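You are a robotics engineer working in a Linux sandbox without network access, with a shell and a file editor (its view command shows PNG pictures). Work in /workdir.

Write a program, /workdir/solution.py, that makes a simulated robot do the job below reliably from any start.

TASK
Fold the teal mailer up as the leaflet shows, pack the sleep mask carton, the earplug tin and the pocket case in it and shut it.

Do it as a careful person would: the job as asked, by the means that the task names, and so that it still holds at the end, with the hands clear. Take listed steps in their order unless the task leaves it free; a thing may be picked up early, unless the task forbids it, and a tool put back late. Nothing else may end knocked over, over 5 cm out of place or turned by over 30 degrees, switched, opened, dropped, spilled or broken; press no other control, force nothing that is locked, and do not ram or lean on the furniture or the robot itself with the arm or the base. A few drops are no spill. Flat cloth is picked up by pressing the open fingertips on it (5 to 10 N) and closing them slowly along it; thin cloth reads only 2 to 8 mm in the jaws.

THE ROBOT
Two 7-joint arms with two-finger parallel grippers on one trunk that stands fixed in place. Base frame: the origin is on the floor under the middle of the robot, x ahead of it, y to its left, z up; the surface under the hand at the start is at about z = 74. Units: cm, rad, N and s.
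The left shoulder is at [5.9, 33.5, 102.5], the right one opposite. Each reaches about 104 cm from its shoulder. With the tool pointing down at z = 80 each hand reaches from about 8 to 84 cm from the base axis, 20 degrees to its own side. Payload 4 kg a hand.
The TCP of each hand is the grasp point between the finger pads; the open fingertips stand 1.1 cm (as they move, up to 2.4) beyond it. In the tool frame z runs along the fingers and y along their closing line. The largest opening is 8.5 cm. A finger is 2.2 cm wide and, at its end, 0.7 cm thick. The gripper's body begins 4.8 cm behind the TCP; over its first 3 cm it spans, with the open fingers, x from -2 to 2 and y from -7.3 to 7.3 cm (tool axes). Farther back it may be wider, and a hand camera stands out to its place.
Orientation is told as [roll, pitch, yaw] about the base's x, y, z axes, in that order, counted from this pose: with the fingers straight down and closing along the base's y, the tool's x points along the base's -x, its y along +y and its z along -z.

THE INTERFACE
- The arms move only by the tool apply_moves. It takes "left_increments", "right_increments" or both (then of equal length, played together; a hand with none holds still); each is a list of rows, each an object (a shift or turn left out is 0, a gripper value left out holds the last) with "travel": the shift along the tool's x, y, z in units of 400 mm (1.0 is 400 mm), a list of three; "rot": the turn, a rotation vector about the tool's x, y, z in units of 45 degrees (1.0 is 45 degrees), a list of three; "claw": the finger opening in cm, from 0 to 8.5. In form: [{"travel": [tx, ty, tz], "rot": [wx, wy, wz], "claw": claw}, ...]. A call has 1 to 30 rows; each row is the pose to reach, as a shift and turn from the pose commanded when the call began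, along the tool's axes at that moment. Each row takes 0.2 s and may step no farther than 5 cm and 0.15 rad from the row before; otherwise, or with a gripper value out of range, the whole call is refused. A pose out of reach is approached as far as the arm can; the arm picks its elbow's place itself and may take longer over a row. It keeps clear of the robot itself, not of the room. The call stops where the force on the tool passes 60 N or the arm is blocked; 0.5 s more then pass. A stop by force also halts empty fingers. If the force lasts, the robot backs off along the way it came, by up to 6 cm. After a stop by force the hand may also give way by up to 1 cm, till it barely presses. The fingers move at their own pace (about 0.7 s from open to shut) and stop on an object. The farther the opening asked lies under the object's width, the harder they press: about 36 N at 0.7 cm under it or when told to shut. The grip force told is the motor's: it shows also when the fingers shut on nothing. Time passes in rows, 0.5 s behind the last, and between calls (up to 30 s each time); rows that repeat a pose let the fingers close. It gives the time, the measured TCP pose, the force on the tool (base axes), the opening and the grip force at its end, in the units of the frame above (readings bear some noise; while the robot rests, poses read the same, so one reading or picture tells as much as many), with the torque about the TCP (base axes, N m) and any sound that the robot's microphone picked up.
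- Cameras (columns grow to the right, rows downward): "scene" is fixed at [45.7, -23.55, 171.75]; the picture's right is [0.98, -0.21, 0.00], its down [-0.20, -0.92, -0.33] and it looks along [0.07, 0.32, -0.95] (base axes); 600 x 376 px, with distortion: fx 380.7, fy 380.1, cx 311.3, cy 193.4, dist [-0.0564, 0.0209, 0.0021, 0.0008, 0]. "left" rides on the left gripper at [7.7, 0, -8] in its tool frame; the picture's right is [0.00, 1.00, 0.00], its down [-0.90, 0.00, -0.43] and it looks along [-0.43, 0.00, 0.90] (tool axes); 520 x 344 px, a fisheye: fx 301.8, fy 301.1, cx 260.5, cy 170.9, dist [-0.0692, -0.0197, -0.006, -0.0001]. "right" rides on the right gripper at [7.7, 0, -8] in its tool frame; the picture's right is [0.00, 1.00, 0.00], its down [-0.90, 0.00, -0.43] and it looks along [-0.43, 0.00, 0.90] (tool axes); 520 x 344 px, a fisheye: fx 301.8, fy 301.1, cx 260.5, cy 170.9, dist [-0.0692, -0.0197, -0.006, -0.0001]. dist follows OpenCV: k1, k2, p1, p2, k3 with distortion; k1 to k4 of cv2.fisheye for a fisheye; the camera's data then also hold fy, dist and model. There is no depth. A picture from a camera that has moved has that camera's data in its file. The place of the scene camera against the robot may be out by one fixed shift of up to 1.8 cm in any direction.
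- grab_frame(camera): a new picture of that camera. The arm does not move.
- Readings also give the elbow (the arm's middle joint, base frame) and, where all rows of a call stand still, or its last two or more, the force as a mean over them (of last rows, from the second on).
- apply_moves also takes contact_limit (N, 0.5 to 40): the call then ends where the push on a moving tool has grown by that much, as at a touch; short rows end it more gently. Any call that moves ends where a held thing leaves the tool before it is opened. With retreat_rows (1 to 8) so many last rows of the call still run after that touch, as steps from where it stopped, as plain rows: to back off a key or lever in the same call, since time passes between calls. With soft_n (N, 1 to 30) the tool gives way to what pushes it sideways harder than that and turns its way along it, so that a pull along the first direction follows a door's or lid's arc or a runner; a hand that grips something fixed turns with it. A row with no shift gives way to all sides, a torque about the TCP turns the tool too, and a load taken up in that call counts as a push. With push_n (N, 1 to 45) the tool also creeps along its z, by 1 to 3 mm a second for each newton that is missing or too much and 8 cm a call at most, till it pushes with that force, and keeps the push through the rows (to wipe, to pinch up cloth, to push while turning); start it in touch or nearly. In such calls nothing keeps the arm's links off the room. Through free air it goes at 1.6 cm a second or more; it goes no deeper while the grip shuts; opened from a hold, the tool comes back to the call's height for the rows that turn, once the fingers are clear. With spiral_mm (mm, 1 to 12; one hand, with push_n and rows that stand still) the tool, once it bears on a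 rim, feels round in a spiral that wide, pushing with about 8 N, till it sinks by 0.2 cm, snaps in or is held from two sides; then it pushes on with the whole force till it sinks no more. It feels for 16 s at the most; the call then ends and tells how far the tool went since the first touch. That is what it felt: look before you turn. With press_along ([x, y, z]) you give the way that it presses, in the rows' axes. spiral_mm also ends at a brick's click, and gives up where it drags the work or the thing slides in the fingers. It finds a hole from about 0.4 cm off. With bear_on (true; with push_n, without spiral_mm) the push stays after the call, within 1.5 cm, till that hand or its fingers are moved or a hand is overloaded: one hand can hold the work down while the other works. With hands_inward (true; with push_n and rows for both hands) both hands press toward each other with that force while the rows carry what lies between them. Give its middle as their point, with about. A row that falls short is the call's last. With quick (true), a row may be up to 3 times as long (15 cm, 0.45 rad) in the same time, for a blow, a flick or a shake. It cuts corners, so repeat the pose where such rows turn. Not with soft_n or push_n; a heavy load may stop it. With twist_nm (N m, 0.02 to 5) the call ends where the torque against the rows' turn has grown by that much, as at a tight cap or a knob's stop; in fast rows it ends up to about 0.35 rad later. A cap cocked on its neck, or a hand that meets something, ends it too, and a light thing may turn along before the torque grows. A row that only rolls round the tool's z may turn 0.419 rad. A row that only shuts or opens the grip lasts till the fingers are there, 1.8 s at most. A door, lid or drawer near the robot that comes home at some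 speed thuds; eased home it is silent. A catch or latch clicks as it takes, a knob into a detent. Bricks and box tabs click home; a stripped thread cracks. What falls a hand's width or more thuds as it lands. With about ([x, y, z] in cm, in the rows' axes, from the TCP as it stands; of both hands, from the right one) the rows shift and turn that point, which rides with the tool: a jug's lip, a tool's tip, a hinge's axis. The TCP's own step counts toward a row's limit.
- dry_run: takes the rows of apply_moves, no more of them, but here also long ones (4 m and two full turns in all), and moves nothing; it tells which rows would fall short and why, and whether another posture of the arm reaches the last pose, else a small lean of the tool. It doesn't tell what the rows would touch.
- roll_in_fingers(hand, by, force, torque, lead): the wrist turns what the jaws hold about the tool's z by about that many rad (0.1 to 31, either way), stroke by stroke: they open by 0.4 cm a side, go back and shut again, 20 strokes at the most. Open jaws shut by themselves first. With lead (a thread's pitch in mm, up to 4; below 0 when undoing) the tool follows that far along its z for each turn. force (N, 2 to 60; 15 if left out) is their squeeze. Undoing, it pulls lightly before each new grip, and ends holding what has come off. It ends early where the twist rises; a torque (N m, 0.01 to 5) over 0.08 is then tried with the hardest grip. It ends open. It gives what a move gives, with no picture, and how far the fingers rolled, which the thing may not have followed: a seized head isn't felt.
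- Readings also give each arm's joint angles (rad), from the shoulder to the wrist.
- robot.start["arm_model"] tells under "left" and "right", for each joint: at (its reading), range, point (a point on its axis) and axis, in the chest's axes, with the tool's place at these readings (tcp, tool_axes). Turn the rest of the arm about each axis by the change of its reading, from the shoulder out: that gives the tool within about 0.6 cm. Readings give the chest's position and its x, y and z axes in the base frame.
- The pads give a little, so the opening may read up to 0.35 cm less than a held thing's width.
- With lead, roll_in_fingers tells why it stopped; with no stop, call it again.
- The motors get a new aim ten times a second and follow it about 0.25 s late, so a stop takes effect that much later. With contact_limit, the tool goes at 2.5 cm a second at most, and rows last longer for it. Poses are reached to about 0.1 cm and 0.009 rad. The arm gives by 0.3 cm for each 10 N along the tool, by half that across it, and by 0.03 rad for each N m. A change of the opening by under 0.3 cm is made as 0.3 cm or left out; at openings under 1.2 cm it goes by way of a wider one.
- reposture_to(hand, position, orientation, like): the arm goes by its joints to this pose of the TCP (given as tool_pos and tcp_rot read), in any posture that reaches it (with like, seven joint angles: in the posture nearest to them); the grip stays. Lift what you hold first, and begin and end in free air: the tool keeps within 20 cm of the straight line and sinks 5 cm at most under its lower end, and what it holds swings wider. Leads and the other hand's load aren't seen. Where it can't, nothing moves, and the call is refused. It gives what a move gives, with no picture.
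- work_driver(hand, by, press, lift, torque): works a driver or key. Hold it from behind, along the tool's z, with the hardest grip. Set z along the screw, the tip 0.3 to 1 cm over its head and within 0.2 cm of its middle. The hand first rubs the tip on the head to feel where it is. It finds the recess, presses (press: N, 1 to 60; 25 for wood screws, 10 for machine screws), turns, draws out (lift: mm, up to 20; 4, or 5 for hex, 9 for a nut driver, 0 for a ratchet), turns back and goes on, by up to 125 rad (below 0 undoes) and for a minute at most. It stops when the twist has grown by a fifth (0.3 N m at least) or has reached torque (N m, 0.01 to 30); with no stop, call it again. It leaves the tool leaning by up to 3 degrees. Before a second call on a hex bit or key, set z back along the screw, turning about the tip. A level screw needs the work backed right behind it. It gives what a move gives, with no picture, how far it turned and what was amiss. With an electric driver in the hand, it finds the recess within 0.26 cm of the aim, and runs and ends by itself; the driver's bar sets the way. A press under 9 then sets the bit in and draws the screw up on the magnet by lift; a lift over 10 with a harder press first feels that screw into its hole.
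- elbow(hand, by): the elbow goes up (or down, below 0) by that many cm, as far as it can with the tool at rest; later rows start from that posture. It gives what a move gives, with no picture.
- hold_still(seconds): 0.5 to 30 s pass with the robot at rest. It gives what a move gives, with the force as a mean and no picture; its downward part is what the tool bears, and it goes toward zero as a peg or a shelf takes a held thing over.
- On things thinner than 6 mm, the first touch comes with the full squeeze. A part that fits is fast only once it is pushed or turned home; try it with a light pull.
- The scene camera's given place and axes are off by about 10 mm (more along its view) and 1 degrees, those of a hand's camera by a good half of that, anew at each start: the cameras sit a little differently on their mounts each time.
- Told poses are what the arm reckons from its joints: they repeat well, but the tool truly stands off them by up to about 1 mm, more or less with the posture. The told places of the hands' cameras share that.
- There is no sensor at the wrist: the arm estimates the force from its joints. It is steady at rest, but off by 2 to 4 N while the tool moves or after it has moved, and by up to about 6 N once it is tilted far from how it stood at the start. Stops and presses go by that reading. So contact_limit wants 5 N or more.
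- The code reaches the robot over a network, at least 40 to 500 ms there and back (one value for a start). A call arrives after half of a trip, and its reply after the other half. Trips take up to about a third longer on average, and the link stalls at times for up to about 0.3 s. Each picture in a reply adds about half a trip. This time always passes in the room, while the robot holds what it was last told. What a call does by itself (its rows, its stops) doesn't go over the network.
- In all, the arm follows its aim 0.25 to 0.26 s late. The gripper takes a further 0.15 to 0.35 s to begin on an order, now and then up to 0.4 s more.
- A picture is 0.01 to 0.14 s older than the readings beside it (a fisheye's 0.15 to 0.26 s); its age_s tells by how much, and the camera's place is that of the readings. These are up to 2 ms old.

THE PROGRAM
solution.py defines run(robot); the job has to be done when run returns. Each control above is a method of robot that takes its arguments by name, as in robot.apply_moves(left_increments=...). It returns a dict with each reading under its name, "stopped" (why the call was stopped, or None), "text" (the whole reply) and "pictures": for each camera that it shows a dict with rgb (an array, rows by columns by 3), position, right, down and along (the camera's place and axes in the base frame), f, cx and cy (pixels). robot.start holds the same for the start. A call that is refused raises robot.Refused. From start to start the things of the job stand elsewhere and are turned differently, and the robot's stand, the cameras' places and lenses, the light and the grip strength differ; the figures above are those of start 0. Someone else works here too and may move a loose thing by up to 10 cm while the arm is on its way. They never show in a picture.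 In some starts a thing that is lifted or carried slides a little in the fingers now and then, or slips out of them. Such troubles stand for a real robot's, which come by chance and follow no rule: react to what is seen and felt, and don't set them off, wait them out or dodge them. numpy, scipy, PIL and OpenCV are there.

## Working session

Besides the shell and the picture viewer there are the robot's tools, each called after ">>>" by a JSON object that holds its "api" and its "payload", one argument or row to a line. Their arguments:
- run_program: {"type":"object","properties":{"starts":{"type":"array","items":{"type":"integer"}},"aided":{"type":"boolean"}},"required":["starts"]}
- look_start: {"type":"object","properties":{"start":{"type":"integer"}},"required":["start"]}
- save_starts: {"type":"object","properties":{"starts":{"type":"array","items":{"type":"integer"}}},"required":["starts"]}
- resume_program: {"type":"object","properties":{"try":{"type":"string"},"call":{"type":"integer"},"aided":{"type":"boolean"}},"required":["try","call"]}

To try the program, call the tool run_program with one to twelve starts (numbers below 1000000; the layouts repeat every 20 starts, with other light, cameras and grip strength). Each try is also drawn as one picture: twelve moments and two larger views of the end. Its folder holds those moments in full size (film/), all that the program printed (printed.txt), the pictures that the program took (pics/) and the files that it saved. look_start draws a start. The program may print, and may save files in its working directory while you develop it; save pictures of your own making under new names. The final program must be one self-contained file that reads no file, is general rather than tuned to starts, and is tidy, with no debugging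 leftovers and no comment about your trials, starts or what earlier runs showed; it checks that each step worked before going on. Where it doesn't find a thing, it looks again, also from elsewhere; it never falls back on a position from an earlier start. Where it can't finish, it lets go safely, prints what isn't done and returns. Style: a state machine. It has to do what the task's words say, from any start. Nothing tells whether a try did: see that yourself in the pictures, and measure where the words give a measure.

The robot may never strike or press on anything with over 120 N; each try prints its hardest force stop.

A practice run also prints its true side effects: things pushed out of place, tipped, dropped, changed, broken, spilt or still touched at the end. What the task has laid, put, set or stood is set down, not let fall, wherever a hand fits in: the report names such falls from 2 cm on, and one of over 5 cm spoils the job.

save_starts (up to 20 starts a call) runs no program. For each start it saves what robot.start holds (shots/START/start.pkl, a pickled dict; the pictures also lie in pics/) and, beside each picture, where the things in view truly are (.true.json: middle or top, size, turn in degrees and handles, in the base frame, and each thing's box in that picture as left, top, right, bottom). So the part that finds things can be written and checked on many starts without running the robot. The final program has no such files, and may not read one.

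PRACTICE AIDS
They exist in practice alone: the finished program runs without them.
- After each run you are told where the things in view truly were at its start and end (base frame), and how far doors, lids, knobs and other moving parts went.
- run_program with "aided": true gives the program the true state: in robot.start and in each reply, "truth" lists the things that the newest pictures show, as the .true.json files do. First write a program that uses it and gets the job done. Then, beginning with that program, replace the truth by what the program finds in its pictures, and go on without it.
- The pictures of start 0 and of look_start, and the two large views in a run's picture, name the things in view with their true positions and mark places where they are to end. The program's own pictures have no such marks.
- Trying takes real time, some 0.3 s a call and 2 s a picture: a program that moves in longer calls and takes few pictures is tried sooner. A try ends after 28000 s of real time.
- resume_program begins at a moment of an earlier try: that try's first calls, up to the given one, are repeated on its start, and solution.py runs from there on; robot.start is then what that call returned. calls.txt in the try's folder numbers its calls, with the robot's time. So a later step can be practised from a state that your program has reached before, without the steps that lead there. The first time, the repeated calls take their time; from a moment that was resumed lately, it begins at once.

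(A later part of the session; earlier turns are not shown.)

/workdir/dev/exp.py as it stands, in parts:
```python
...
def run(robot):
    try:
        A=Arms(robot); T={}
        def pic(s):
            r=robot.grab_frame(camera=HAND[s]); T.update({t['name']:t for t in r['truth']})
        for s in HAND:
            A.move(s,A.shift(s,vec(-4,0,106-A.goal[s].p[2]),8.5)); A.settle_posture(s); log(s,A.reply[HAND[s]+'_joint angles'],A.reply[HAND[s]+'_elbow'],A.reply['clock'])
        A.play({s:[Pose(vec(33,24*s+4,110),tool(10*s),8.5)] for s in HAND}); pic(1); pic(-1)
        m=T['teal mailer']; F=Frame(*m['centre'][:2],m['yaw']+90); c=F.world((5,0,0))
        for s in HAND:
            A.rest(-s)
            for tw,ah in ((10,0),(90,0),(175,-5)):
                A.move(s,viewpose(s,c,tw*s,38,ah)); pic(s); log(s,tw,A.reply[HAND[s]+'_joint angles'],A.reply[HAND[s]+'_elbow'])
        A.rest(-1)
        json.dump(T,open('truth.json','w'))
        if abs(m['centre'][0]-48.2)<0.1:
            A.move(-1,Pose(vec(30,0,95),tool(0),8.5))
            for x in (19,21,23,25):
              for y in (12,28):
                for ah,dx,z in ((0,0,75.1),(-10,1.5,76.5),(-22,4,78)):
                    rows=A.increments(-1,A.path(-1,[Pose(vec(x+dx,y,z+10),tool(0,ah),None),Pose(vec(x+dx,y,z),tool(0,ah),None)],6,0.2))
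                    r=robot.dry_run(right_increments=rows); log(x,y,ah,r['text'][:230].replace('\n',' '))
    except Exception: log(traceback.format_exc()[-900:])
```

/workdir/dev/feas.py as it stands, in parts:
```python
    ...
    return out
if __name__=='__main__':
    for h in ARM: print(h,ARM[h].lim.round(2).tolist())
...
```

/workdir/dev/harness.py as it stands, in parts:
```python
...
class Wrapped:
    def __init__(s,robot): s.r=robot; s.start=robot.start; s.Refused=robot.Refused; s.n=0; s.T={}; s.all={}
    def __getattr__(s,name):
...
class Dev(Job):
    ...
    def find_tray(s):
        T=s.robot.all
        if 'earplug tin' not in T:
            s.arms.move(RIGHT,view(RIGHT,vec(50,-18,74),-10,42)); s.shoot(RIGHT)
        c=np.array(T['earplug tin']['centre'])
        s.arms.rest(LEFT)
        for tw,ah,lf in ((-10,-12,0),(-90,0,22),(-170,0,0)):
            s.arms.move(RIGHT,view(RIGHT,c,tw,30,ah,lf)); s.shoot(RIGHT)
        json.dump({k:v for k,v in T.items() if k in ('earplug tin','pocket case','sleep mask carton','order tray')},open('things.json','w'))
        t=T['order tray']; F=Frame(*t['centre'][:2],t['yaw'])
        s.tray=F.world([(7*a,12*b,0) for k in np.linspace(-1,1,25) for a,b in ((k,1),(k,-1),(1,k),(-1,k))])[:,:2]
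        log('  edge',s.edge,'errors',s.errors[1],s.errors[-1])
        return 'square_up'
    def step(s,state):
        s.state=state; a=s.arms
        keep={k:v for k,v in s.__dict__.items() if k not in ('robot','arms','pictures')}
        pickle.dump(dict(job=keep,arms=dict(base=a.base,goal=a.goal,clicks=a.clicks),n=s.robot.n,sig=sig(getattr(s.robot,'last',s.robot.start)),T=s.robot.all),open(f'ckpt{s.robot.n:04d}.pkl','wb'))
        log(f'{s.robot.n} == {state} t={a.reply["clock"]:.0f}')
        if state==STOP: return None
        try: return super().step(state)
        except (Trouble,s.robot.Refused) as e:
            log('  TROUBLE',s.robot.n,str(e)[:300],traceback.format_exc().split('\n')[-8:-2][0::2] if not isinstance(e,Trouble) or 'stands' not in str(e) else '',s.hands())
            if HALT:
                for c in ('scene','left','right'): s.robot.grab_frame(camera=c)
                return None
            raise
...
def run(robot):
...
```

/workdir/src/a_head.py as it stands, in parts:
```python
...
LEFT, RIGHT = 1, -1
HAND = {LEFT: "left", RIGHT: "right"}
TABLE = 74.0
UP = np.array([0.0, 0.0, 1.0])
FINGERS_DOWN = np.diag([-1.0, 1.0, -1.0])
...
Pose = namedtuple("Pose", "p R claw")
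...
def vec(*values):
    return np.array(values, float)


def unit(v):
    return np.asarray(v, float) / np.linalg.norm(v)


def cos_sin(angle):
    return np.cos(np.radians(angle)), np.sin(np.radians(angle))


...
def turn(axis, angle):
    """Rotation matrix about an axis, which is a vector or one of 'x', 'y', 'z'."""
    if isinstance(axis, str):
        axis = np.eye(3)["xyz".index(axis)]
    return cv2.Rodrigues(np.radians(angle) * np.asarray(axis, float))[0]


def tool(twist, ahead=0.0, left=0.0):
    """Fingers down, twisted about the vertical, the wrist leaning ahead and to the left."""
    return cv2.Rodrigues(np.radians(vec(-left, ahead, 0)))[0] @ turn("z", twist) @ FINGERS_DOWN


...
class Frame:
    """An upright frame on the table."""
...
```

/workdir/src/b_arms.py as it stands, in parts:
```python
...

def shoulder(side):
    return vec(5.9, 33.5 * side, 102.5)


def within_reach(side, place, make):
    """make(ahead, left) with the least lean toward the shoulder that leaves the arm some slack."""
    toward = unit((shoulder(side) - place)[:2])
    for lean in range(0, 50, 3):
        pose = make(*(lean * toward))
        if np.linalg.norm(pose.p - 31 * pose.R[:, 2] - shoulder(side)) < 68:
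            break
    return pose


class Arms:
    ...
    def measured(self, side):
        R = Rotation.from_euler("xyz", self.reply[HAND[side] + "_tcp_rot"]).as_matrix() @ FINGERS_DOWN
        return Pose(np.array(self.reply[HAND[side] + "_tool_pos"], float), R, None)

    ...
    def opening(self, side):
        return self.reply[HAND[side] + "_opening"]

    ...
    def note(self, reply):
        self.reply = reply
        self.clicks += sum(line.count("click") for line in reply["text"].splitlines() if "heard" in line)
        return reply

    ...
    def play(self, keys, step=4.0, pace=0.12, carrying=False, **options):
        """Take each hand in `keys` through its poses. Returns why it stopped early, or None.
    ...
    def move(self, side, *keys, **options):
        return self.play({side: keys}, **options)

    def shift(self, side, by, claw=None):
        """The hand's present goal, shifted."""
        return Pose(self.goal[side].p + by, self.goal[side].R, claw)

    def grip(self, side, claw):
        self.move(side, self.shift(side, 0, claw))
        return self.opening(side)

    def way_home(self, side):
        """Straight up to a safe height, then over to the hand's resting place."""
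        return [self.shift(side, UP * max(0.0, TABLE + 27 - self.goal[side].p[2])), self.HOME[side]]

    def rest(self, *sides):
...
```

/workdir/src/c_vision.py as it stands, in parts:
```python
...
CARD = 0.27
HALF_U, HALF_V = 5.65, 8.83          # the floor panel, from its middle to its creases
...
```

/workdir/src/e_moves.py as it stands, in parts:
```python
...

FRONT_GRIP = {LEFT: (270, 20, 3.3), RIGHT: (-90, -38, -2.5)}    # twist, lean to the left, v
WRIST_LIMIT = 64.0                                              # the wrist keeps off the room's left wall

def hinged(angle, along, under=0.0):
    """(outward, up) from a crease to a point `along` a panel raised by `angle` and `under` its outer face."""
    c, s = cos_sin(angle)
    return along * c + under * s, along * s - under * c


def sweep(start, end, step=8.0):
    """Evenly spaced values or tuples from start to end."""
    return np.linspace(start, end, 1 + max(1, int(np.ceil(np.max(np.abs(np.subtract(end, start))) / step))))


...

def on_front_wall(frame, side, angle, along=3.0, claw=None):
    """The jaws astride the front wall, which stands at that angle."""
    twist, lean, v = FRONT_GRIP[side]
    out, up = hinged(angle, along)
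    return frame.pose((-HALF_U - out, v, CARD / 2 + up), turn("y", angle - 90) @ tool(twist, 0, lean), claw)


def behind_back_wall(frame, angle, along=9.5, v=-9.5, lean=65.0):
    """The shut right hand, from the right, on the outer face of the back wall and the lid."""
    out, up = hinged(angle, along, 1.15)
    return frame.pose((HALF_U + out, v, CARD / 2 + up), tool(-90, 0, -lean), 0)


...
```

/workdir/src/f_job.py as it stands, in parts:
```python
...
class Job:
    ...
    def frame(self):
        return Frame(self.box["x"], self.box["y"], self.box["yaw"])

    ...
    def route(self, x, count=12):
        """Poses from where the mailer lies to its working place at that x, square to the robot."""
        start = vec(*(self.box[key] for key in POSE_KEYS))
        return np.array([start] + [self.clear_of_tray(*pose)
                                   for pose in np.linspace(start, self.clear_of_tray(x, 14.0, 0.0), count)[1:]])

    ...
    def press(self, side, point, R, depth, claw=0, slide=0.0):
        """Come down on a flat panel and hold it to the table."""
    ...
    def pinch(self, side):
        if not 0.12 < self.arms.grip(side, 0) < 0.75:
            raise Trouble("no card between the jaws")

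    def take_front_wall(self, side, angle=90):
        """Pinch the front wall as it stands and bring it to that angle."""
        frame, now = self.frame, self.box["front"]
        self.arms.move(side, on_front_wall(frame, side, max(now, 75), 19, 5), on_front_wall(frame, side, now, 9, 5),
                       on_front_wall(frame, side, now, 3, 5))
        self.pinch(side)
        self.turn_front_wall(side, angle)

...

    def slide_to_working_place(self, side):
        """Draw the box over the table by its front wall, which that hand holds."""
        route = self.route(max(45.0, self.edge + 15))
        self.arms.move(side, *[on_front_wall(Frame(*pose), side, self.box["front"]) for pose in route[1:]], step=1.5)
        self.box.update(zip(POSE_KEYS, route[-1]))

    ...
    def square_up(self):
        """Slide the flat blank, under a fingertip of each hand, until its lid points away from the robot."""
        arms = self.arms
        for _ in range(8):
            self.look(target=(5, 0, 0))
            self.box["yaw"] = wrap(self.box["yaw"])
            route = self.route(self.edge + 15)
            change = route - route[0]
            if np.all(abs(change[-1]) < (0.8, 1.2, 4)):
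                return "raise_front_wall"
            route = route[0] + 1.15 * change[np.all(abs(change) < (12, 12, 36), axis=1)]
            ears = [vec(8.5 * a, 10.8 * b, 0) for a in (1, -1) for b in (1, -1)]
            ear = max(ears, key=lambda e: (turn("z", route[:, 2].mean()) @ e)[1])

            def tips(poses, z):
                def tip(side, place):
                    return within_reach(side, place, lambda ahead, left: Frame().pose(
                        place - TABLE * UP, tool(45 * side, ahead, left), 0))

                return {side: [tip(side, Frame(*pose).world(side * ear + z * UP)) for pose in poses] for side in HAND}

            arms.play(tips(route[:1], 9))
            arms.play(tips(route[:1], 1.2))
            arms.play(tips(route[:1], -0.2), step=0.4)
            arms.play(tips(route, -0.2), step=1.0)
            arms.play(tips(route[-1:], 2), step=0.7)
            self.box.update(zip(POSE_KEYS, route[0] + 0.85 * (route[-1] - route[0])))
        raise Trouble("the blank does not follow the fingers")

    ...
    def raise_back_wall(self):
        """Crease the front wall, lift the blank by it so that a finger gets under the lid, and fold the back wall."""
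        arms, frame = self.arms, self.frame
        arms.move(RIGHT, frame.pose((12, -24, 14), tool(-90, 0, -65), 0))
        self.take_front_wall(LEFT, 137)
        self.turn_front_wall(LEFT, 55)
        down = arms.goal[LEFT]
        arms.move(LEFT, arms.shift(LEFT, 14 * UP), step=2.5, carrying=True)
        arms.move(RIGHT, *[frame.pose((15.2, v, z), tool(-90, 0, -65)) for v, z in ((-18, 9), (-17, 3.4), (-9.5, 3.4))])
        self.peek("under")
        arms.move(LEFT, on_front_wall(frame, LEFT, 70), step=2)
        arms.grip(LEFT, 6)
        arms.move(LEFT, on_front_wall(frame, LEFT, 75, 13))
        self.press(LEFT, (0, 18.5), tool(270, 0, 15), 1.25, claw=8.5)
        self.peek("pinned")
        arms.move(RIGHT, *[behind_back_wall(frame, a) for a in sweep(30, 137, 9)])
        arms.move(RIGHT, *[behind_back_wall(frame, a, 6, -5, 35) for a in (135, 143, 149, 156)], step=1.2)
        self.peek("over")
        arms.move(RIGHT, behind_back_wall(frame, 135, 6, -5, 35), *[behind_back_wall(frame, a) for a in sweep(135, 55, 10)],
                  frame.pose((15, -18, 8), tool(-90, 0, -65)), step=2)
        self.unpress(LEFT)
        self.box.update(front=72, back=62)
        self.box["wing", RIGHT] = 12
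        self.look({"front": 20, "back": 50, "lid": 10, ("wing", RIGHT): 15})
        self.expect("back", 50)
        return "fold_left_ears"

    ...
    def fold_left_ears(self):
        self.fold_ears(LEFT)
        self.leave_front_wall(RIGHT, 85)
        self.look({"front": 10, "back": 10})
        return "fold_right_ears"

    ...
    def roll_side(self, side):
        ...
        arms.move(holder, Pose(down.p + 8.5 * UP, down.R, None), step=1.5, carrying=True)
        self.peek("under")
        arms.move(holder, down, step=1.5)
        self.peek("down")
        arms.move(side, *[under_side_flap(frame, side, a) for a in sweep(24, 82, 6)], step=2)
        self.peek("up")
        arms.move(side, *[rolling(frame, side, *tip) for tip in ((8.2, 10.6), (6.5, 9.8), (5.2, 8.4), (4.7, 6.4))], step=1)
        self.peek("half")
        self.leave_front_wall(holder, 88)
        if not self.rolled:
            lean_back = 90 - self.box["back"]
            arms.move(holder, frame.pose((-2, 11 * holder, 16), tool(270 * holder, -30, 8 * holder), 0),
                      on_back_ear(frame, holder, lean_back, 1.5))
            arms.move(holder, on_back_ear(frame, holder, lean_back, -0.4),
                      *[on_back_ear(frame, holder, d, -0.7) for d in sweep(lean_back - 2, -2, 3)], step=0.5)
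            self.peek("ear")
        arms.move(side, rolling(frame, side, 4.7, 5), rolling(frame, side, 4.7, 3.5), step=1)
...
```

```bash
cd /workdir && dev/lg 1
```

```text
runs/054_start7
Traceback (most recent call last):
  File "solution.py", line 1133, in run
    job.run(state); log(job.robot.n,'end',job.arms.reply['clock'])
    ~~~~~~~^^^^^^^
  File "solution.py", line 656, in run
    state = self.step(state)
  File "solution.py", line 1095, in step
    pickle.dump(dict(job=keep,arms=dict(base=a.base,goal=a.goal,clicks=a.clicks),n=s.robot.n,sig=sig(getattr(s.robot,'last',s.robot.start)),T=s.robot.all),open(f'ckpt{s.robot.n:04d}.pkl','wb'))
                                                                                                 ~~~^^^^^^^^^^^^^^^^^^^^^^^^^^^^^^^^^^^^^^^
  File "solution.py", line 1105, in sig
    def sig(r): return (round(r['clock'],1),)+tuple(np.round(r['left_tool_pos']+r['right_tool_pos'],1))
                              ~^^^^^^^^^
TypeError: 'function' object is not subscriptable

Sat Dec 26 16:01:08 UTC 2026
```

```bash
cd /workdir && sed -i 's/s.n=0; s.T={}; s.all={}/s.n=0; s.T={}; s.all={}; s.last=robot.start/' dev/harness.py && cat dev/kin.py | head -50; cat > dev/mock.py <<'E'
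import sys,os
src=''.join(open(f).read() for f in sorted(__import__('glob').glob('/workdir/src/[a-f]_*.py')))
exec(compile(src,'src','exec'))
class Mock:
    class Refused(Exception): pass
    def __init__(s):
        s.P={1:(vec(50,20,100),tool(0)),-1:(vec(50,-20,105),tool(0))}; s.o={1:8.5,-1:8.5}; s.t=0; s.n=0; s.start=s.reply(); s.trace=[]
    def reply(s):
        r=dict(stopped=None,text='',clock=s.t); s.n+=1
        for h,n in HAND.items():
            r[n+'_tool_pos']=list(s.P[h][0]); r[n+'_tcp_rot']=list(Rotation.from_matrix(s.P[h][1]@FINGERS_DOWN).as_euler('xyz')); r[n+'_opening']=max(s.o[h],0.27); r[n+'_force']=[0,0,15]
        return r
    def apply_moves(s,**kw):
        n=0; base=dict(s.P)
        for i in range(30):
            for h,nm in HAND.items():
                rows=kw.get(nm+'_increments')
                if not rows or i>=len(rows): continue
                assert len(rows)<=30; r=rows[i]; p,R=base[h]; n=i+1
                q=p+R@np.array(r['travel'])*40; Q=R@Rotation.from_rotvec(np.array(r['rot'])*np.pi/4).as_matrix()
                assert np.linalg.norm(q-s.P[h][0])<=5 and Rotation.from_matrix(s.P[h][1].T@Q).magnitude()<=0.15,(q-s.P[h][0],Rotation.from_matrix(s.P[h][1].T@Q).magnitude())
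                s.P[h]=(q,Q); s.o[h]=r.get('claw',s.o[h])
            if n==i+1: s.trace.append((s.state,dict(s.P),dict(s.o)))
        s.t+=0.2*n+0.7; return s.reply()
    def hold_still(s,seconds): s.t+=seconds; return s.reply()
class M(Job):
    def shoot(s,side): return None
    def measure(s,*a,**k): pass
    def peek(s,*a): pass
    def step(s,st): s.robot.state=st; print(st,s.robot.n,round(s.robot.t),end='; '); return super().step(st)
if __name__=='__main__':
  for x,y,yaw,edge,ty in ((41,30,4,19,4),(47,19,73,32,-12)):
    r=Mock(); j=M(r); j.box.update(x=x,y=y,yaw=yaw); j.edge=edge; j.tray=np.array([(a,ty) for a in np.arange(25,55.)])
    if hasattr(j,'things'): exec(open('/workdir/dev/mock_things.py').read())
    j.run('square_up'); print(r.n,r.t)
    W={}
    for st,P,o in r.trace:
        w={h:P[h][0]-31*P[h][1][:,2] for h in HAND}; a=W.setdefault(st,[])
        a.append([np.linalg.norm(w[1]-shoulder(1)),np.linalg.norm(w[-1]-shoulder(-1)),w[1][1],min(np.linalg.norm(P[1][0]-P[1][1][:,2]*a_-P[-1][0]+P[-1][1][:,2]*b_) for a_ in (6,12,20,31) for b_ in (6,12,20,31)),np.linalg.norm(w[-1]-shoulder(1))])
    for st,a in W.items():
        a=np.array(a); print(f'  {st:18s} reach L {a[:,0].min():.0f}-{a[:,0].max():.0f} R {a[:,1].min():.0f}-{a[:,1].max():.0f} wristY {a[:,2].max():.0f} hands {a[:,3].min():.0f} Rw-Ls {a[:,4].min():.0f}')
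E
python3 dev/mock.py
```

```text
import numpy as np
from scipy.spatial.transform import Rotation as Rot
from geo import load
def rodr(a,t):
    K=np.array([[0,-a[2],a[1]],[a[2],0,-a[0]],[-a[1],a[0],0]]); return np.eye(3)+np.sin(t)*K+(1-np.cos(t))*K@K
class Arm:
    def __init__(s,m,chest):
        s.at=np.array(m['at']); s.lim=np.array(m['range']); s.pt=np.array(m['point'])+chest
        s.ax=np.array(m['axis']); s.ax/=np.linalg.norm(s.ax,axis=1)[:,None]; s.tcp=np.array(m['tcp'])+chest; s.R=np.array(m['tool_axes']).T
    def fk(s,q):
        R=np.eye(3); t=np.zeros(3); P=[];A=[]
        for i in range(7):
            P.append(R@s.pt[i]+t); A.append(R@s.ax[i])
            Q=rodr(s.ax[i],q[i]-s.at[i]); t=t+R@(s.pt[i]-Q@s.pt[i]); R=R@Q
        return R@s.tcp+t,R@s.R,np.array(P),np.array(A)
    def ik(s,p,R,q0,n=60,pref=None,clip=True):
        q=np.array(q0,float)
        for k in range(n):
            t,Q,P,A=s.fk(q)
            e=np.r_[(p-t)/30,Rot.from_matrix(R@Q.T).as_rotvec()]
            J=np.vstack([np.cross(A,t-P).T/30,A.T])
            Ji=J.T@np.linalg.inv(J@J.T+1e-4*np.eye(6)); d=Ji@e
            if pref is not None: d+=(np.eye(7)-Ji@J)@(pref(q))*(k<n-8)
            elif np.linalg.norm(e)<1e-4: break
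            q+=d*min(1,0.4/max(abs(d).max(),1e-9))
            if clip: q=np.clip(q,s.lim[:,0],s.lim[:,1])
        t,Q,P,A=s.fk(q)
        return q,np.linalg.norm(p-t)+30*Rot.from_matrix(R@Q.T).magnitude(),P
S=load(0); ARM={h:Arm(S['arm_model'][h],np.array(S['chest position'])) for h in ('left','right')}
square_up 1 0; raise_front_wall 8 15; raise_back_wall 20 48; fold_left_ears 39 103; fold_right_ears 55 146; roll_right_side 68 190; roll_left_side 94 241; pack 122 291; fold_wings 122 291; shut_lid 140 334; 162 400.09999999999974
  square_up          reach L 36-55 R 45-61 wristY 58 hands 27 Rw-Ls 26
  raise_front_wall   reach L 38-55 R 43-66 wristY 55 hands 13 Rw-Ls 16
  raise_back_wall    reach L 8-49 R 35-49 wristY 55 hands 30 Rw-Ls 42
  fold_left_ears     reach L 37-58 R 40-53 wristY 65 hands 19 Rw-Ls 32
  fold_right_ears    reach L 32-45 R 35-54 wristY 55 hands 20 Rw-Ls 53
  roll_right_side    reach L 28-45 R 41-72 wristY 55 hands 15 Rw-Ls 42
  roll_left_side     reach L 41-50 R 40-52 wristY 61 hands 16 Rw-Ls 44
  fold_wings         reach L 32-55 R 33-58 wristY 59 hands 22 Rw-Ls 59
  shut_lid           reach L 41-50 R 34-63 wristY 59 hands 17 Rw-Ls 33
square_up 1 0; raise_front_wall 20 40; raise_back_wall 32 74; fold_left_ears 51 128; fold_right_ears 67 171; roll_right_side 80 213; roll_left_side 106 264; pack 134 314; fold_wings 134 314; shut_lid 152 357; 174 423.0999999999997
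  square_up          reach L 34-59 R 46-65 wristY 52 hands 27 Rw-Ls 45
  raise_front_wall   reach L 43-67 R 43-59 wristY 42 hands 13 Rw-Ls 32
  raise_back_wall    reach L 11-61 R 42-58 wristY 42 hands 30 Rw-Ls 60
  fold_left_ears     reach L 40-57 R 35-46 wristY 59 hands 21 Rw-Ls 49
  fold_right_ears    reach L 33-43 R 33-52 wristY 42 hands 20 Rw-Ls 63
  roll_right_side    reach L 28-43 R 41-64 wristY 42 hands 15 Rw-Ls 50
  roll_left_side     reach L 43-52 R 42-48 wristY 61 hands 16 Rw-Ls 55
  fold_wings         reach L 34-57 R 35-60 wristY 59 hands 22 Rw-Ls 60
  shut_lid           reach L 43-52 R 36-64 wristY 59 hands 17 Rw-Ls 34src:172: UserWarning: Gimbal lock detected. Setting third angle to zero since it is not possible to uniquely determine all angles.
```

```bash
cd /workdir && python3 - <<'E'
import re
def sub(f,a,b,n=1):
    s=open(f).read(); assert s.count(a)>=1,(f,a); open(f,'w').write(s.replace(a,b) if n==0 else s.replace(a,b,n))
f='src/b_arms.py'
sub(f,'''def shoulder(side):
    return vec(5.9, 33.5 * side, 102.5)
''','''def shoulder(side):
    return vec(5.9, 33.5 * side, 102.5)


def arm_span(side, pose):
    """From the shoulder to the wrist; the arm bends and stretches between about 25 and 72 cm."""
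    return pose.p - 31 * pose.R[:, 2] - shoulder(side)
''')
sub(f,"np.linalg.norm(pose.p - 31 * pose.R[:, 2] - shoulder(side)) < 68","np.linalg.norm(arm_span(side, pose)) < 68")
sub(f,'''        return [self.shift(side, UP * max(0.0, TABLE + 27 - self.goal[side].p[2])), self.HOME[side]]
''','''        above = self.shift(side, UP * max(0.0, TABLE + 27 - self.goal[side].p[2]))
        span = arm_span(side, above)
        return [above._replace(p=above.p - unit(span) * max(0.0, np.linalg.norm(span) - 69)), self.HOME[side]]
''')
f='src/e_moves.py'
sub(f,'''FRONT_GRIP = {LEFT: (270, 20, 3.3), RIGHT: (-90, -38, -2.5)}    # twist, lean to the left, v
WRIST_LIMIT = 64.0                                              # the wrist''','''WRIST_LIMIT = 64.0                   # the wrist''')
s=open(f).read(); a=s.index('def on_front_wall'); b=s.index('def behind_back_wall')
open(f,'w').write(s[:a]+'''def on_front_wall(frame, side, angle=90.0, along=3.0, claw=None, forward=0.0):
    """The jaws astride the front wall, which stands at that angle; the left arm leans so that it isn't cramped."""
    def pose(twist, lean, v, angle, along):
        out, up = hinged(angle, along)
        R = turn("y", angle - 90) @ tool(twist, 0, lean)
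        return frame.pose((-HALF_U - out - forward, v, CARD / 2 + up), R, claw)

    if side == RIGHT:
        return pose(-90, -38, -2.5, angle, along)
    lean = max((20, 10, 30, 0, 35, -10, -20),
               key=lambda lean: min(27.0, np.linalg.norm(arm_span(side, pose(270, lean, 3.3, 90, 3)) + (forward, 0, 0))))
    return pose(270, lean, 3.3, angle, along)


'''+s[b:])
f='src/f_job.py'
s=open(f).read(); a=s.index('    def take_front_wall'); b=s.index('    def slide_to_working_place')
open(f,'w').write(s[:a]+'''    def take_front_wall(self, side):
        """Pinch the front wall and hold it upright."""
        forward = 3.5 * cos_sin(self.box["front"])[0]
        self.arms.move(side, *[on_front_wall(self.frame, side, 90, z, 6, forward) for z in (19, 4)],
                       on_front_wall(self.frame, side, claw=6))
        self.pinch(side)
        self.box["front"] = 90

    def leave_front_wall(self, side):
        self.arms.grip(side, 4)
        self.arms.move(side, on_front_wall(self.frame, side, along=13))
        self.box["front"] = 84

'''+s[b:])
sub(f,'on_front_wall(Frame(*pose), side, self.box["front"])','on_front_wall(Frame(*pose), side)')
sub(f,'self.leave_front_wall(RIGHT, 85)','self.leave_front_wall(RIGHT)')
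sub(f,'self.leave_front_wall(holder, 88)','self.leave_front_wall(holder)')
s=open(f).read(); a=s.index('        self.take_front_wall(LEFT, 137)'); b=s.index('        self.press(LEFT, (0, 18.5)')
open(f,'w').write(s[:a]+'''        self.take_front_wall(LEFT)
        arms.move(LEFT, *[on_front_wall(frame, LEFT, a) for a in np.r_[sweep(90, 138, 6), sweep(132, 90, 8)]])
        down, tilt = arms.goal[LEFT], turn(frame.axes[:, 0], -12)
        arms.move(LEFT, Pose(down.p + 13 * UP, tilt @ down.R, None), step=2, carrying=True)
        arms.move(RIGHT, *[frame.pose((13, v, z), tool(-90, 0, -65)) for v, z in ((-20, 9), (-17, 3.4), (-9, 3.4))])
        self.peek("under")
        arms.play({LEFT: [Pose(down.p + 6 * UP, down.R, None), down],
                   RIGHT: [frame.pose((15.2, -9, 3.4), tool(-90, 0, -65))]}, step=1.5)
        self.peek("down")
        self.leave_front_wall(LEFT)
'''+s[b:])
sub(f,'self.route(self.edge + 15)','self.route(self.edge + 15.3)')
E
python3 dev/mock.py 2>&1 | grep -v Warn; dev/mk "PEEK=['raise_back','roll']"
```

```text
square_up 1 0; raise_front_wall 8 15; raise_back_wall 20 48; fold_left_ears 38 100; fold_right_ears 52 141; roll_right_side 64 183; roll_left_side 89 233; pack 115 281; fold_wings 115 281; shut_lid 133 324; 155 389.7999999999997
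  square_up          reach L 37-55 R 45-61 wristY 58 hands 27 Rw-Ls 26
  raise_front_wall   reach L 38-55 R 43-66 wristY 55 hands 13 Rw-Ls 16
  raise_back_wall    reach L 26-49 R 36-50 wristY 55 hands 30 Rw-Ls 42
  fold_left_ears     reach L 37-58 R 43-55 wristY 65 hands 19 Rw-Ls 37
  fold_right_ears    reach L 35-45 R 35-54 wristY 55 hands 20 Rw-Ls 53
  roll_right_side    reach L 28-45 R 41-69 wristY 55 hands 15 Rw-Ls 42
  roll_left_side     reach L 41-50 R 40-53 wristY 61 hands 16 Rw-Ls 45
  fold_wings         reach L 32-55 R 33-58 wristY 59 hands 22 Rw-Ls 59
  shut_lid           reach L 41-50 R 34-63 wristY 59 hands 17 Rw-Ls 33
square_up 1 0; raise_front_wall 20 40; raise_back_wall 32 74; fold_left_ears 50 125; fold_right_ears 64 165; roll_right_side 76 206; roll_left_side 101 256; pack 127 304; fold_wings 127 304; shut_lid 145 347; 167 412.99999999999966
  square_up          reach L 34-59 R 46-65 wristY 52 hands 27 Rw-Ls 45
  raise_front_wall   reach L 43-68 R 43-59 wristY 42 hands 13 Rw-Ls 32
  raise_back_wall    reach L 35-62 R 42-58 wristY 42 hands 30 Rw-Ls 61
  fold_left_ears     reach L 40-57 R 43-49 wristY 59 hands 21 Rw-Ls 55
  fold_right_ears    reach L 36-43 R 33-52 wristY 42 hands 20 Rw-Ls 63
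  roll_right_side    reach L 28-43 R 41-64 wristY 42 hands 15 Rw-Ls 50
  roll_left_side     reach L 43-52 R 42-49 wristY 61 hands 16 Rw-Ls 55
  fold_wings         reach L 34-57 R 35-60 wristY 59 hands 22 Rw-Ls 60
  shut_lid           reach L 43-52 R 36-64 wristY 59 hands 17 Rw-Ls 34
```

>>> {"api": "run_program", "payload": {
  "starts": [6,7],
  "aided": true
}}

```text
start 6: the program ran to its end; ended at 52 s after 21 calls; force stops 0; side effects: none; picture: runs/055_start6/film.png
truly, at the start (base frame, cm): teal mailer middle [41.0, 30.4, 74.1], turned -86.0 degrees; sleep mask carton middle [46.2, -4.3, 75.3], turned -78.0 degrees; teal mailer inside top [41.4, 30.4, 74.3], turned -86.0 degrees; earplug tin middle [38.8, -5.6, 75.3], turned -90.0 degrees; pocket case middle [32.0, -7.1, 75.3], turned -74.0 degrees; teal mailer left lid wing middle [57.8, 41.5, 74.1], turned to 0.0 degrees (shut 90.0, open 0.0); teal mailer lid middle [58.4, 31.5, 74.1], turned to -0.0 degrees (shut 90.0, open 0.0); order tray middle [39.3, -5.5, 74.5], turned -80.0 degrees; teal mailer left back ear middle [48.9, 41.9, 74.1], turned to 0.0 degrees (shut 90.0, open 0.0); teal mailer back wall middle [49.8, 30.9, 74.1], turned to -0.0 degrees (shut 90.0, open 0.0); teal mailer tuck flap middle [66.6, 32.0, 74.1], turned to -0.0 degrees (shut 90.0, open 0.0); teal mailer left outer wall middle [40.2, 42.3, 74.1], turned to -0.0 degrees (shut 90.0, open 0.0); teal mailer right inner wall middle [42.2, 11.5, 74.1], turned to 0.0 degrees (shut 90.0, open 0.0); teal mailer right lid wing middle [59.0, 21.5, 74.1], turned to 0.0 degrees (shut 90.0, open 0.0); teal mailer left wall top middle [40.0, 45.8, 74.1], turned to 0.0 degrees (shut 90.0, open 0.0); leaflet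 middle [82.3, 28.4, 87.3], turned -105.0 degrees
truly, at the end (base frame, cm): teal mailer middle [41.0, 30.4, 74.1], turned -86.0 degrees; sleep mask carton middle [46.2, -4.3, 75.3], turned -78.0 degrees; teal mailer inside top [41.4, 30.4, 74.3], turned -86.0 degrees; earplug tin middle [38.8, -5.6, 75.3], turned -90.0 degrees; pocket case middle [32.0, -7.1, 75.3], turned -74.0 degrees; teal mailer left inner wall middle [39.7, 49.2, 74.1], turned to 0.0 degrees (shut 90.0, open 0.0); teal mailer left wall top middle [40.0, 45.8, 74.1], turned to 0.0 degrees (shut 90.0, open 0.0); teal mailer right outer wall middle [41.7, 18.4, 74.1], turned to -0.0 degrees (shut 90.0, open 0.0); teal mailer left outer wall middle [40.2, 42.3, 74.1], turned to -0.0 degrees (shut 90.0, open 0.0); teal mailer front wall middle [32.2, 29.8, 74.1], turned to 0.0 degrees (shut 90.0, open 0.0); teal mailer back wall middle [49.8, 30.9, 74.1], turned to -0.0 degrees (shut 90.0, open 0.0); teal mailer right front ear middle [33.0, 18.8, 74.1], turned to -0.0 degrees (shut 90.0, open 0.0); teal mailer right wall top middle [42.0, 14.9, 74.1], turned to 0.0 degrees (shut 90.0, open 0.0); teal mailer right back ear middle [50.3, 19.9, 74.1], turned to 0.0 degrees (shut 90.0, open 0.0); teal mailer left back ear middle [48.9, 41.9, 74.1], turned to 0.0 degrees (shut 90.0, open 0.0); teal mailer left front ear middle [31.6, 40.8, 74.1], turned to -0.0 degrees (shut 90.0, open 0.0)
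truly, parts that move: teal mailer left lid wing turns from 90 (shut) to 0 (open) degrees: 0 at the start, 0 to 0 on the way, 0 at the end; teal mailer lid turns from 90 (shut) to 0 (open) degrees: -0 at the start, -0 to -0 on the way, -0 at the end; teal mailer left back ear turns from 90 (shut) to 0 (open) degrees: 0 at the start, 0 to 0 on the way, 0 at the end; teal mailer back wall turns from 90 (shut) to 0 (open) degrees: -0 at the start, -0 to -0 on the way, -0 at the end; teal mailer tuck flap turns from 90 (shut) to 0 (open) degrees: -0 at the start, -0 to -0 on the way, -0 at the end; teal mailer left outer wall turns from 90 (shut) to 0 (open) degrees: -0 at the start, -0 to -0 on the way, -0 at the end; teal mailer right inner wall turns from 90 (shut) to 0 (open) degrees: 0 at the start, 0 to 0 on the way, 0 at the end; teal mailer right lid wing turns from 90 (shut) to 0 (open) degrees: 0 at the start, 0 to 0 on the way, 0 at the end

start 7: the program ran to its end; ended at 46 s after 21 calls; force stops 0; side effects: none; picture: runs/055_start7/film.png
truly, at the start (base frame, cm): teal mailer middle [42.6, 23.0, 74.1], turned -140.0 degrees; sleep mask carton middle [59.0, -13.5, 75.3], turned -5.0 degrees; teal mailer inside top [42.9, 22.7, 74.3], turned -140.0 degrees; earplug tin middle [58.1, -20.9, 75.3], turned -17.0 degrees; pocket case middle [57.6, -27.9, 75.3], turned -1.0 degrees; order tray middle [58.1, -20.4, 74.5], turned -7.0 degrees; teal mailer right lid wing middle [46.0, 3.2, 74.1], turned to 0.0 degrees (shut 90.0, open 0.0); teal mailer tuck flap middle [59.0, 3.2, 74.1], turned to -0.0 degrees (shut 90.0, open 0.0); teal mailer back wall middle [48.2, 16.2, 74.1], turned to -0.0 degrees (shut 90.0, open 0.0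); teal mailer right back ear middle [39.7, 9.4, 74.1], turned to 0.0 degrees (shut 90.0, open 0.0); teal mailer right outer wall middle [33.4, 15.4, 74.1], turned to -0.0 degrees (shut 90.0, open 0.0); teal mailer right wall top middle [30.7, 13.2, 74.1], turned to 0.0 degrees (shut 90.0, open 0.0); teal mailer lid middle [53.7, 9.6, 74.1], turned to -0.0 degrees (shut 90.0, open 0.0); teal mailer front wall middle [37.1, 29.8, 74.1], turned to 0.0 degrees (shut 90.0, open 0.0); teal mailer left back ear middle [56.6, 23.4, 74.1], turned to 0.0 degrees (shut 90.0, open 0.0); teal mailer right front ear middle [28.6, 22.7, 74.1], turned to -0.0 degrees (shut 90.0, open 0.0)
truly, at the end (base frame, cm): teal mailer middle [42.6, 23.0, 74.1], turned -140.0 degrees; sleep mask carton middle [59.0, -13.5, 75.3], turned -5.0 degrees; teal mailer inside top [42.9, 22.7, 74.3], turned -140.0 degrees; earplug tin middle [58.1, -20.9, 75.3], turned -17.0 degrees; pocket case middle [57.6, -27.9, 75.3], turned -1.0 degrees; teal mailer back wall middle [48.2, 16.2, 74.1], turned to -0.0 degrees (shut 90.0, open 0.0); teal mailer right back ear middle [39.7, 9.4, 74.1], turned to 0.0 degrees (shut 90.0, open 0.0); teal mailer right outer wall middle [33.4, 15.4, 74.1], turned to -0.0 degrees (shut 90.0, open 0.0); teal mailer left front ear middle [45.6, 36.7, 74.1], turned to -0.0 degrees (shut 90.0, open 0.0); teal mailer right wall top middle [30.7, 13.2, 74.1], turned to 0.0 degrees (shut 90.0, open 0.0); teal mailer front wall middle [37.1, 29.8, 74.1], turned to 0.0 degrees (shut 90.0, open 0.0); teal mailer lid middle [53.7, 9.6, 74.1], turned to -0.0 degrees (shut 90.0, open 0.0); teal mailer left back ear middle [56.6, 23.4, 74.1], turned to 0.0 degrees (shut 90.0,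 open 0.0); teal mailer right lid wing middle [46.0, 3.2, 74.1], turned to 0.0 degrees (shut 90.0, open 0.0); teal mailer right front ear middle [28.6, 22.7, 74.1], turned to -0.0 degrees (shut 90.0, open 0.0); teal mailer left outer wall middle [51.9, 30.7, 74.1], turned to -0.0 degrees (shut 90.0, open 0.0)
truly, parts that move: teal mailer right lid wing turns from 90 (shut) to 0 (open) degrees: 0 at the start, 0 to 0 on the way, 0 at the end; teal mailer tuck flap turns from 90 (shut) to 0 (open) degrees: -0 at the start, -0 to -0 on the way, -0 at the end; teal mailer back wall turns from 90 (shut) to 0 (open) degrees: -0 at the start, -0 to -0 on the way, -0 at the end; teal mailer right back ear turns from 90 (shut) to 0 (open) degrees: 0 at the start, 0 to 0 on the way, 0 at the end; teal mailer right outer wall turns from 90 (shut) to 0 (open) degrees: -0 at the start, -0 to -0 on the way, -0 at the end; teal mailer right wall top turns from 90 (shut) to 0 (open) degrees: 0 at the start, 0 to 0 on the way, 0 at the end; teal mailer lid turns from 90 (shut) to 0 (open) degrees: -0 at the start, -0 to -0 on the way, -0 at the end; teal mailer front wall turns from 90 (shut) to 0 (open) degrees: 0 at the start, 0 to 0 on the way, 0 at the end
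```

```bash
cd /workdir && dev/lg 2 | cut -c1-220
```

```text
runs/055_start6
0 == survey t=0
Traceback (most recent call last):
  File "solution.py", line 1143, in run
    job.run(state); log(job.robot.n,'end',job.arms.reply['clock'])
    ~~~~~~~^^^^^^^
  File "solution.py", line 669, in run
    state = self.step(state)
  File "solution.py", line 1105, in step
    pickle.dump(dict(job=keep,arms=dict(base=a.base,goal=a.goal,clicks=a.clicks),n=s.robot.n,sig=sig(getattr(s.robot,'last',s.robot.start)),T=s.robot.all),open(f'ckpt{s.robot.n:04d}.pkl','wb'))
                                                                                                 ~~~^^^^^^^^^^^^^^^^^^^^^^^^^^^^^^^^^^^^^^^
  File "solution.py", line 1115, in sig
    def sig(r): return (round(r['clock'],1),)+tuple(np.round(r['left_tool_pos']+r['right_tool_pos'],1))
                              ~^^^^^^^^^
KeyError: 'clock'

runs/055_start7
0 == survey t=0
Traceback (most recent call last):
  File "solution.py", line 1143, in run
    job.run(state); log(job.robot.n,'end',job.arms.reply['clock'])
    ~~~~~~~^^^^^^^
  File "solution.py", line 669, in run
    state = self.step(state)
  File "solution.py", line 1105, in step
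    pickle.dump(dict(job=keep,arms=dict(base=a.base,goal=a.goal,clicks=a.clicks),n=s.robot.n,sig=sig(getattr(s.robot,'last',s.robot.start)),T=s.robot.all),open(f'ckpt{s.robot.n:04d}.pkl','wb'))
                                                                                                 ~~~^^^^^^^^^^^^^^^^^^^^^^^^^^^^^^^^^^^^^^^
  File "solution.py", line 1115, in sig
    def sig(r): return (round(r['clock'],1),)+tuple(np.round(r['left_tool_pos']+r['right_tool_pos'],1))
                              ~^^^^^^^^^
KeyError: 'clock'

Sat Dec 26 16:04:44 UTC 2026
```

```bash
cd /workdir && python3 - <<'E'
f='dev/harness.py'; s=open(f).read()
s=s.replace("        s.state=state; a=s.arms\n","        s.state=state; a=s.arms\n        if 'clock' not in s.robot.last: a.note(s.robot.hold_still(seconds=0.5))\n")
open(f,'w').write(s)
E
dev/mk "PEEK=['raise_back','roll']"; ls runs/055_start6/pics | tail -3; tail -2 runs/055_start6/calls.txt
```

```text
024_right.png
027_right.json
027_right.png
20 51.3 s apply_moves
21 51.5 s grab_frame
```

>>> {"api": "run_program", "payload": {
  "starts": [6,7],
  "aided": true
}}

```text
start 6: the program ran to its end; ended at 188 s after 93 calls; force stops 0; side effects: none; picture: runs/056_start6/film.png
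truly, at the start (base frame, cm): teal mailer middle [41.0, 30.4, 74.1], turned -86.0 degrees; sleep mask carton middle [46.2, -4.3, 75.3], turned -78.0 degrees; teal mailer inside top [41.4, 30.4, 74.3], turned -86.0 degrees; earplug tin middle [38.8, -5.6, 75.3], turned -90.0 degrees; pocket case middle [32.0, -7.1, 75.3], turned -74.0 degrees; teal mailer left lid wing middle [57.8, 41.5, 74.1], turned to 0.0 degrees (shut 90.0, open 0.0); teal mailer lid middle [58.4, 31.5, 74.1], turned to -0.0 degrees (shut 90.0, open 0.0); order tray middle [39.3, -5.5, 74.5], turned -80.0 degrees; teal mailer left back ear middle [48.9, 41.9, 74.1], turned to 0.0 degrees (shut 90.0, open 0.0); teal mailer back wall middle [49.8, 30.9, 74.1], turned to -0.0 degrees (shut 90.0, open 0.0); teal mailer tuck flap middle [66.6, 32.0, 74.1], turned to -0.0 degrees (shut 90.0, open 0.0); teal mailer left outer wall middle [40.2, 42.3, 74.1], turned to -0.0 degrees (shut 90.0, open 0.0); teal mailer right inner wall middle [42.2, 11.5, 74.1], turned to 0.0 degrees (shut 90.0, open 0.0); teal mailer right lid wing middle [59.0, 21.5, 74.1], turned to 0.0 degrees (shut 90.0, open 0.0); teal mailer left wall top middle [40.0, 45.8, 74.1], turned to 0.0 degrees (shut 90.0, open 0.0); leaflet middle [82.3, 28.4, 87.3], turned -105.0 degrees
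truly, at the end (base frame, cm): teal mailer middle [39.0, 26.0, 74.2], turned -87.0 degrees; sleep mask carton middle [46.2, -4.3, 75.3], turned -78.0 degrees; teal mailer inside top [39.4, 26.0, 74.3], turned -87.0 degrees; earplug tin middle [38.8, -5.6, 75.3], turned -90.0 degrees; pocket case middle [32.0, -7.1, 75.3], turned -74.0 degrees; teal mailer right front ear middle [32.7, 14.6, 76.9], turned to -0.8 degrees (shut 90.0, open 0.0); teal mailer left front ear middle [31.4, 36.5, 76.9], turned to -0.8 degrees (shut 90.0, open 0.0); teal mailer left outer wall middle [38.3, 37.9, 74.2], turned to -0.2 degrees (shut 90.0, open 0.0); teal mailer right outer wall middle [39.6, 14.0, 74.2], turned to -0.1 degrees (shut 90.0, open 0.0); teal mailer left wall top middle [38.1, 41.4, 74.2], turned to -0.3 degrees (shut 90.0, open 0.0); teal mailer right wall top middle [39.8, 10.5, 74.2], turned to 0.0 degrees (shut 90.0, open 0.0); teal mailer front wall middle [32.1, 25.6, 77.0], turned to 65.9 degrees (shut 90.0, open 0.0); teal mailer left inner wall middle [37.9, 44.8, 74.2], turned to 0.6 degrees (shut 90.0, open 0.0); teal mailer right inner wall middle [40.0, 7.1, 74.2], turned to 0.0 degrees (shut 90.0, open 0.0); teal mailer left back ear middle [47.0, 37.4, 74.2], turned to 0.3 degrees (shut 90.0, open 0.0); teal mailer right back ear middle [48.2, 15.5, 74.2], turned to 0.7 degrees (shut 90.0, open 0.0)
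truly, parts that move: teal mailer left lid wing turns from 90 (shut) to 0 (open) degrees: 0 at the start, 0 to 0.1 on the way, 0.1 at the end; teal mailer lid turns from 90 (shut) to 0 (open) degrees: -0 at the start, -0 to 1.7 on the way, 0.8 at the end; teal mailer left back ear turns from 90 (shut) to 0 (open) degrees: 0 at the start, 0 to 0.4 on the way, 0.3 at the end; teal mailer back wall turns from 90 (shut) to 0 (open) degrees: -0 at the start, -0.3 to 2.1 on the way, -0.3 at the end; teal mailer tuck flap turns from 90 (shut) to 0 (open) degrees: -0 at the start, -0 to 0.3 on the way, 0.3 at the end; teal mailer left outer wall turns from 90 (shut) to 0 (open) degrees: -0 at the start, -0.4 to 2.2 on the way, -0.2 at the end; teal mailer right inner wall turns from 90 (shut) to 0 (open) degrees: 0 at the start, 0 to 0 on the way, 0 at the end; teal mailer right lid wing turns from 90 (shut) to 0 (open) degrees: 0 at the start, 0 to 5.4 on the way, 1.1 at the end

start 7: the program ran to its end; ended at 215 s after 101 calls; force stops 0; side effects: none; picture: runs/056_start7/film.png
truly, at the start (base frame, cm): teal mailer middle [42.6, 23.0, 74.1], turned -140.0 degrees; sleep mask carton middle [59.0, -13.5, 75.3], turned -5.0 degrees; teal mailer inside top [42.9, 22.7, 74.3], turned -140.0 degrees; earplug tin middle [58.1, -20.9, 75.3], turned -17.0 degrees; pocket case middle [57.6, -27.9, 75.3], turned -1.0 degrees; order tray middle [58.1, -20.4, 74.5], turned -7.0 degrees; teal mailer right lid wing middle [46.0, 3.2, 74.1], turned to 0.0 degrees (shut 90.0, open 0.0); teal mailer tuck flap middle [59.0, 3.2, 74.1], turned to -0.0 degrees (shut 90.0, open 0.0); teal mailer back wall middle [48.2, 16.2, 74.1], turned to -0.0 degrees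 (shut 90.0, open 0.0); teal mailer right back ear middle [39.7, 9.4, 74.1], turned to 0.0 degrees (shut 90.0, open 0.0); teal mailer right outer wall middle [33.4, 15.4, 74.1], turned to -0.0 degrees (shut 90.0, open 0.0); teal mailer right wall top middle [30.7, 13.2, 74.1], turned to 0.0 degrees (shut 90.0, open 0.0); teal mailer lid middle [53.7, 9.6, 74.1], turned to -0.0 degrees (shut 90.0, open 0.0); teal mailer front wall middle [37.1, 29.8, 74.1], turned to 0.0 degrees (shut 90.0, open 0.0); teal mailer left back ear middle [56.6, 23.4, 74.1], turned to 0.0 degrees (shut 90.0, open 0.0); teal mailer right front ear middle [28.6, 22.7, 74.1], turned to -0.0 degrees (shut 90.0, open 0.0)
truly, at the end (base frame, cm): teal mailer middle [43.1, 14.3, 74.2], turned -88.0 degrees; sleep mask carton middle [59.0, -13.5, 75.3], turned -5.0 degrees; teal mailer inside top [43.5, 14.3, 74.3], turned -88.0 degrees; earplug tin middle [58.1, -20.9, 75.3], turned -17.0 degrees; pocket case middle [57.6, -27.9, 75.3], turned -1.0 degrees; teal mailer left front ear middle [35.9, 25.1, 76.9], turned to -0.7 degrees (shut 90.0, open 0.0); teal mailer right front ear middle [36.5, 3.1, 76.9], turned to -0.7 degrees (shut 90.0, open 0.0); teal mailer left outer wall middle [42.7, 26.3, 74.2], turned to -0.2 degrees (shut 90.0, open 0.0); teal mailer front wall middle [36.2, 14.1, 77.0], turned to 65.8 degrees (shut 90.0, open 0.0); teal mailer right outer wall middle [43.5, 2.3, 74.2], turned to 0.3 degrees (shut 90.0, open 0.0); teal mailer left wall top middle [42.6, 29.8, 74.2], turned to -0.4 degrees (shut 90.0, open 0.0); teal mailer right wall top middle [43.6, -1.2, 74.2], turned to -0.1 degrees (shut 90.0, open 0.0); teal mailer left inner wall middle [42.5, 33.2, 74.2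], turned to 0.6 degrees (shut 90.0, open 0.0); teal mailer right inner wall middle [43.7, -4.6, 74.2], turned to -0.3 degrees (shut 90.0, open 0.0); teal mailer left back ear middle [51.4, 25.6, 74.2], turned to 0.5 degrees (shut 90.0, open 0.0); teal mailer right back ear middle [52.1, 3.6, 74.2], turned to 0.2 degrees (shut 90.0, open 0.0)
truly, parts that move: teal mailer right lid wing turns from 90 (shut) to 0 (open) degrees: 0 at the start, 0 to 5.3 on the way, 1.1 at the end; teal mailer tuck flap turns from 90 (shut) to 0 (open) degrees: -0 at the start, -0 to 0.3 on the way, 0.3 at the end; teal mailer back wall turns from 90 (shut) to 0 (open) degrees: -0 at the start, -0.3 to 2.2 on the way, -0.3 at the end; teal mailer right back ear turns from 90 (shut) to 0 (open) degrees: 0 at the start, 0 to 0.2 on the way, 0.2 at the end; teal mailer right outer wall turns from 90 (shut) to 0 (open) degrees: -0 at the start, -0.3 to 2 on the way, 0.3 at the end; teal mailer right wall top turns from 90 (shut) to 0 (open) degrees: 0 at the start, -0.1 to 0 on the way, -0.1 at the end; teal mailer lid turns from 90 (shut) to 0 (open) degrees: -0 at the start, -0 to 1.7 on the way, 0.9 at the end; teal mailer front wall turns from 90 (shut) to 0 (open) degrees: 0 at the start, 0 to 117 on the way, 65.8 at the end
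```

```bash
cd /workdir && dev/lg 2 | cut -c1-220
```

```text
runs/056_start6
0 == survey t=0
22 == find_tray t=53
  edge 22.25 errors [-0.1  0.5 -0.3  0.3 -0.1 -0.3] [ 0.3  0.3  0.  -0.5 -0.  -0.4]
30 == square_up t=68
  33 look [41.  30.3  3.8] err [-0.  -0.1 -0.2] sup 0.98 
  41 look [37.8 25.5  0.3] err [-0.  -0.   0.3] sup 0.95 
42 == raise_front_wall t=89
  46 look [37.8 25.5  0.2] err [0.  0.  0.2] sup 0.74 
  57 look [37.4 25.5  0.5] err [-0.  -0.   0.5] sup 0.96 fr 58/58
58 == raise_back_wall t=127
  68 under |l[-5.6  3.  16.2] F[ 3. -0.  2.] o0.32 |r[13.  -9.   3.2] F[ 2. -5. -3.] o0.00 [37.1, 24.0, 85.7] 0 t 25 fr67 rw2 li2 ba2
  72 down |l[-5.5  3.3  3.3] F[ 2. -2. 13.] o0.32 |r[15.1 -9.   3.2] F[ 2. -5. -5.] o0.00 [37.5, 25.5, 75.5] 1 t 14 rw5 fr104 lo2 ro2
  79 pinned |l[ 0.1 18.3 -0.8] F[-1. -0. 34.] o8.57 |r[15.1 -9.   3.3] F[ 3. -4. -5.] o0.00 [39.0, 26.1, 76.5] 3 t 10 li4 ls4 rw2 ro-0
  84 over |l[ 0.1 18.3 -0.8] F[-1. -0. 34.] o8.57 |r[ 0.7 -5.   3.4] F[ 4. -4. -2.] o0.00 [39.0, 26.0, 74.2] 3 t 0 li1 ls-0 lo-0 fr66
  90 look [38.9 25.9  3.3] err [-0.1 -0.1  0.3] sup 0.95 fr 67/66
  TROUBLE 90 back stands at 1 degrees  
93 end 185.8
runs/056_start7
0 == survey t=0
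22 == find_tray t=48
  edge 27.0 errors [-0.1 -0.2  0.1 -0.2  0.4  0. ] [ 0.1 -0.  -0.  -0.4 -0.2 -0. ]
30 == square_up t=66
  33 look [ 42.6  23.  -50.5] err [-0.  -0.  -0.5] sup 0.97 
  41 look [ 41.8  17.3 -21.7] err [-0.  -0.1  0.3] sup 0.96 
  49 look [41.9 13.9 -1.7] err [-0.1 -0.1  0.3] sup 0.98 
50 == raise_front_wall t=105
  54 look [41.9 13.9 -1.7] err [-0.1 -0.1  0.3] sup 0.74 
  65 look [41.6 13.9 -1.3] err [-0.  -0.  -0.3] sup 0.97 fr 59/58
66 == raise_back_wall t=146
  76 under |l[-5.6  2.9 16.4] F[-0.  0. -1.] o0.32 |r[13.2 -8.9  3.5] F[1. 1. 5.] o0.00 [41.2, 12.5, 85.7] -1 t 24 fr69 rw2 li2 ba2
  80 down |l[-5.5  3.2  3.5] F[-0. -0. 10.] o0.32 |r[15.3 -8.9  3.5] F[1. 1. 4.] o0.00 [41.5, 13.9, 75.6] 0 t 15 rw5 fr105 lo2
  87 pinned |l[ 0.1 18.1 -0.8] F[-4. -2. 31.] o8.56 |r[15.3 -8.9  3.5] F[1. 1. 5.] o0.00 [43.1, 14.5, 76.7] 2 t 10 li4 ls4 rw2
  92 over |l[ 0.1 18.2 -0.8] F[-4. -2. 30.] o8.56 |r[ 0.7 -4.9  3.7] F[0. 0. 3.] o0.00 [43.1, 14.3, 74.2] 2 t 0 li1 ls-0 lo-0 fr66 ba-0
  98 look [43.  14.3  1.8] err [-0.1 -0.  -0.2] sup 0.96 fr 66/66
  TROUBLE 98 back stands at -0 degrees  
101 end 211.6
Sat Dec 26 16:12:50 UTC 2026
```

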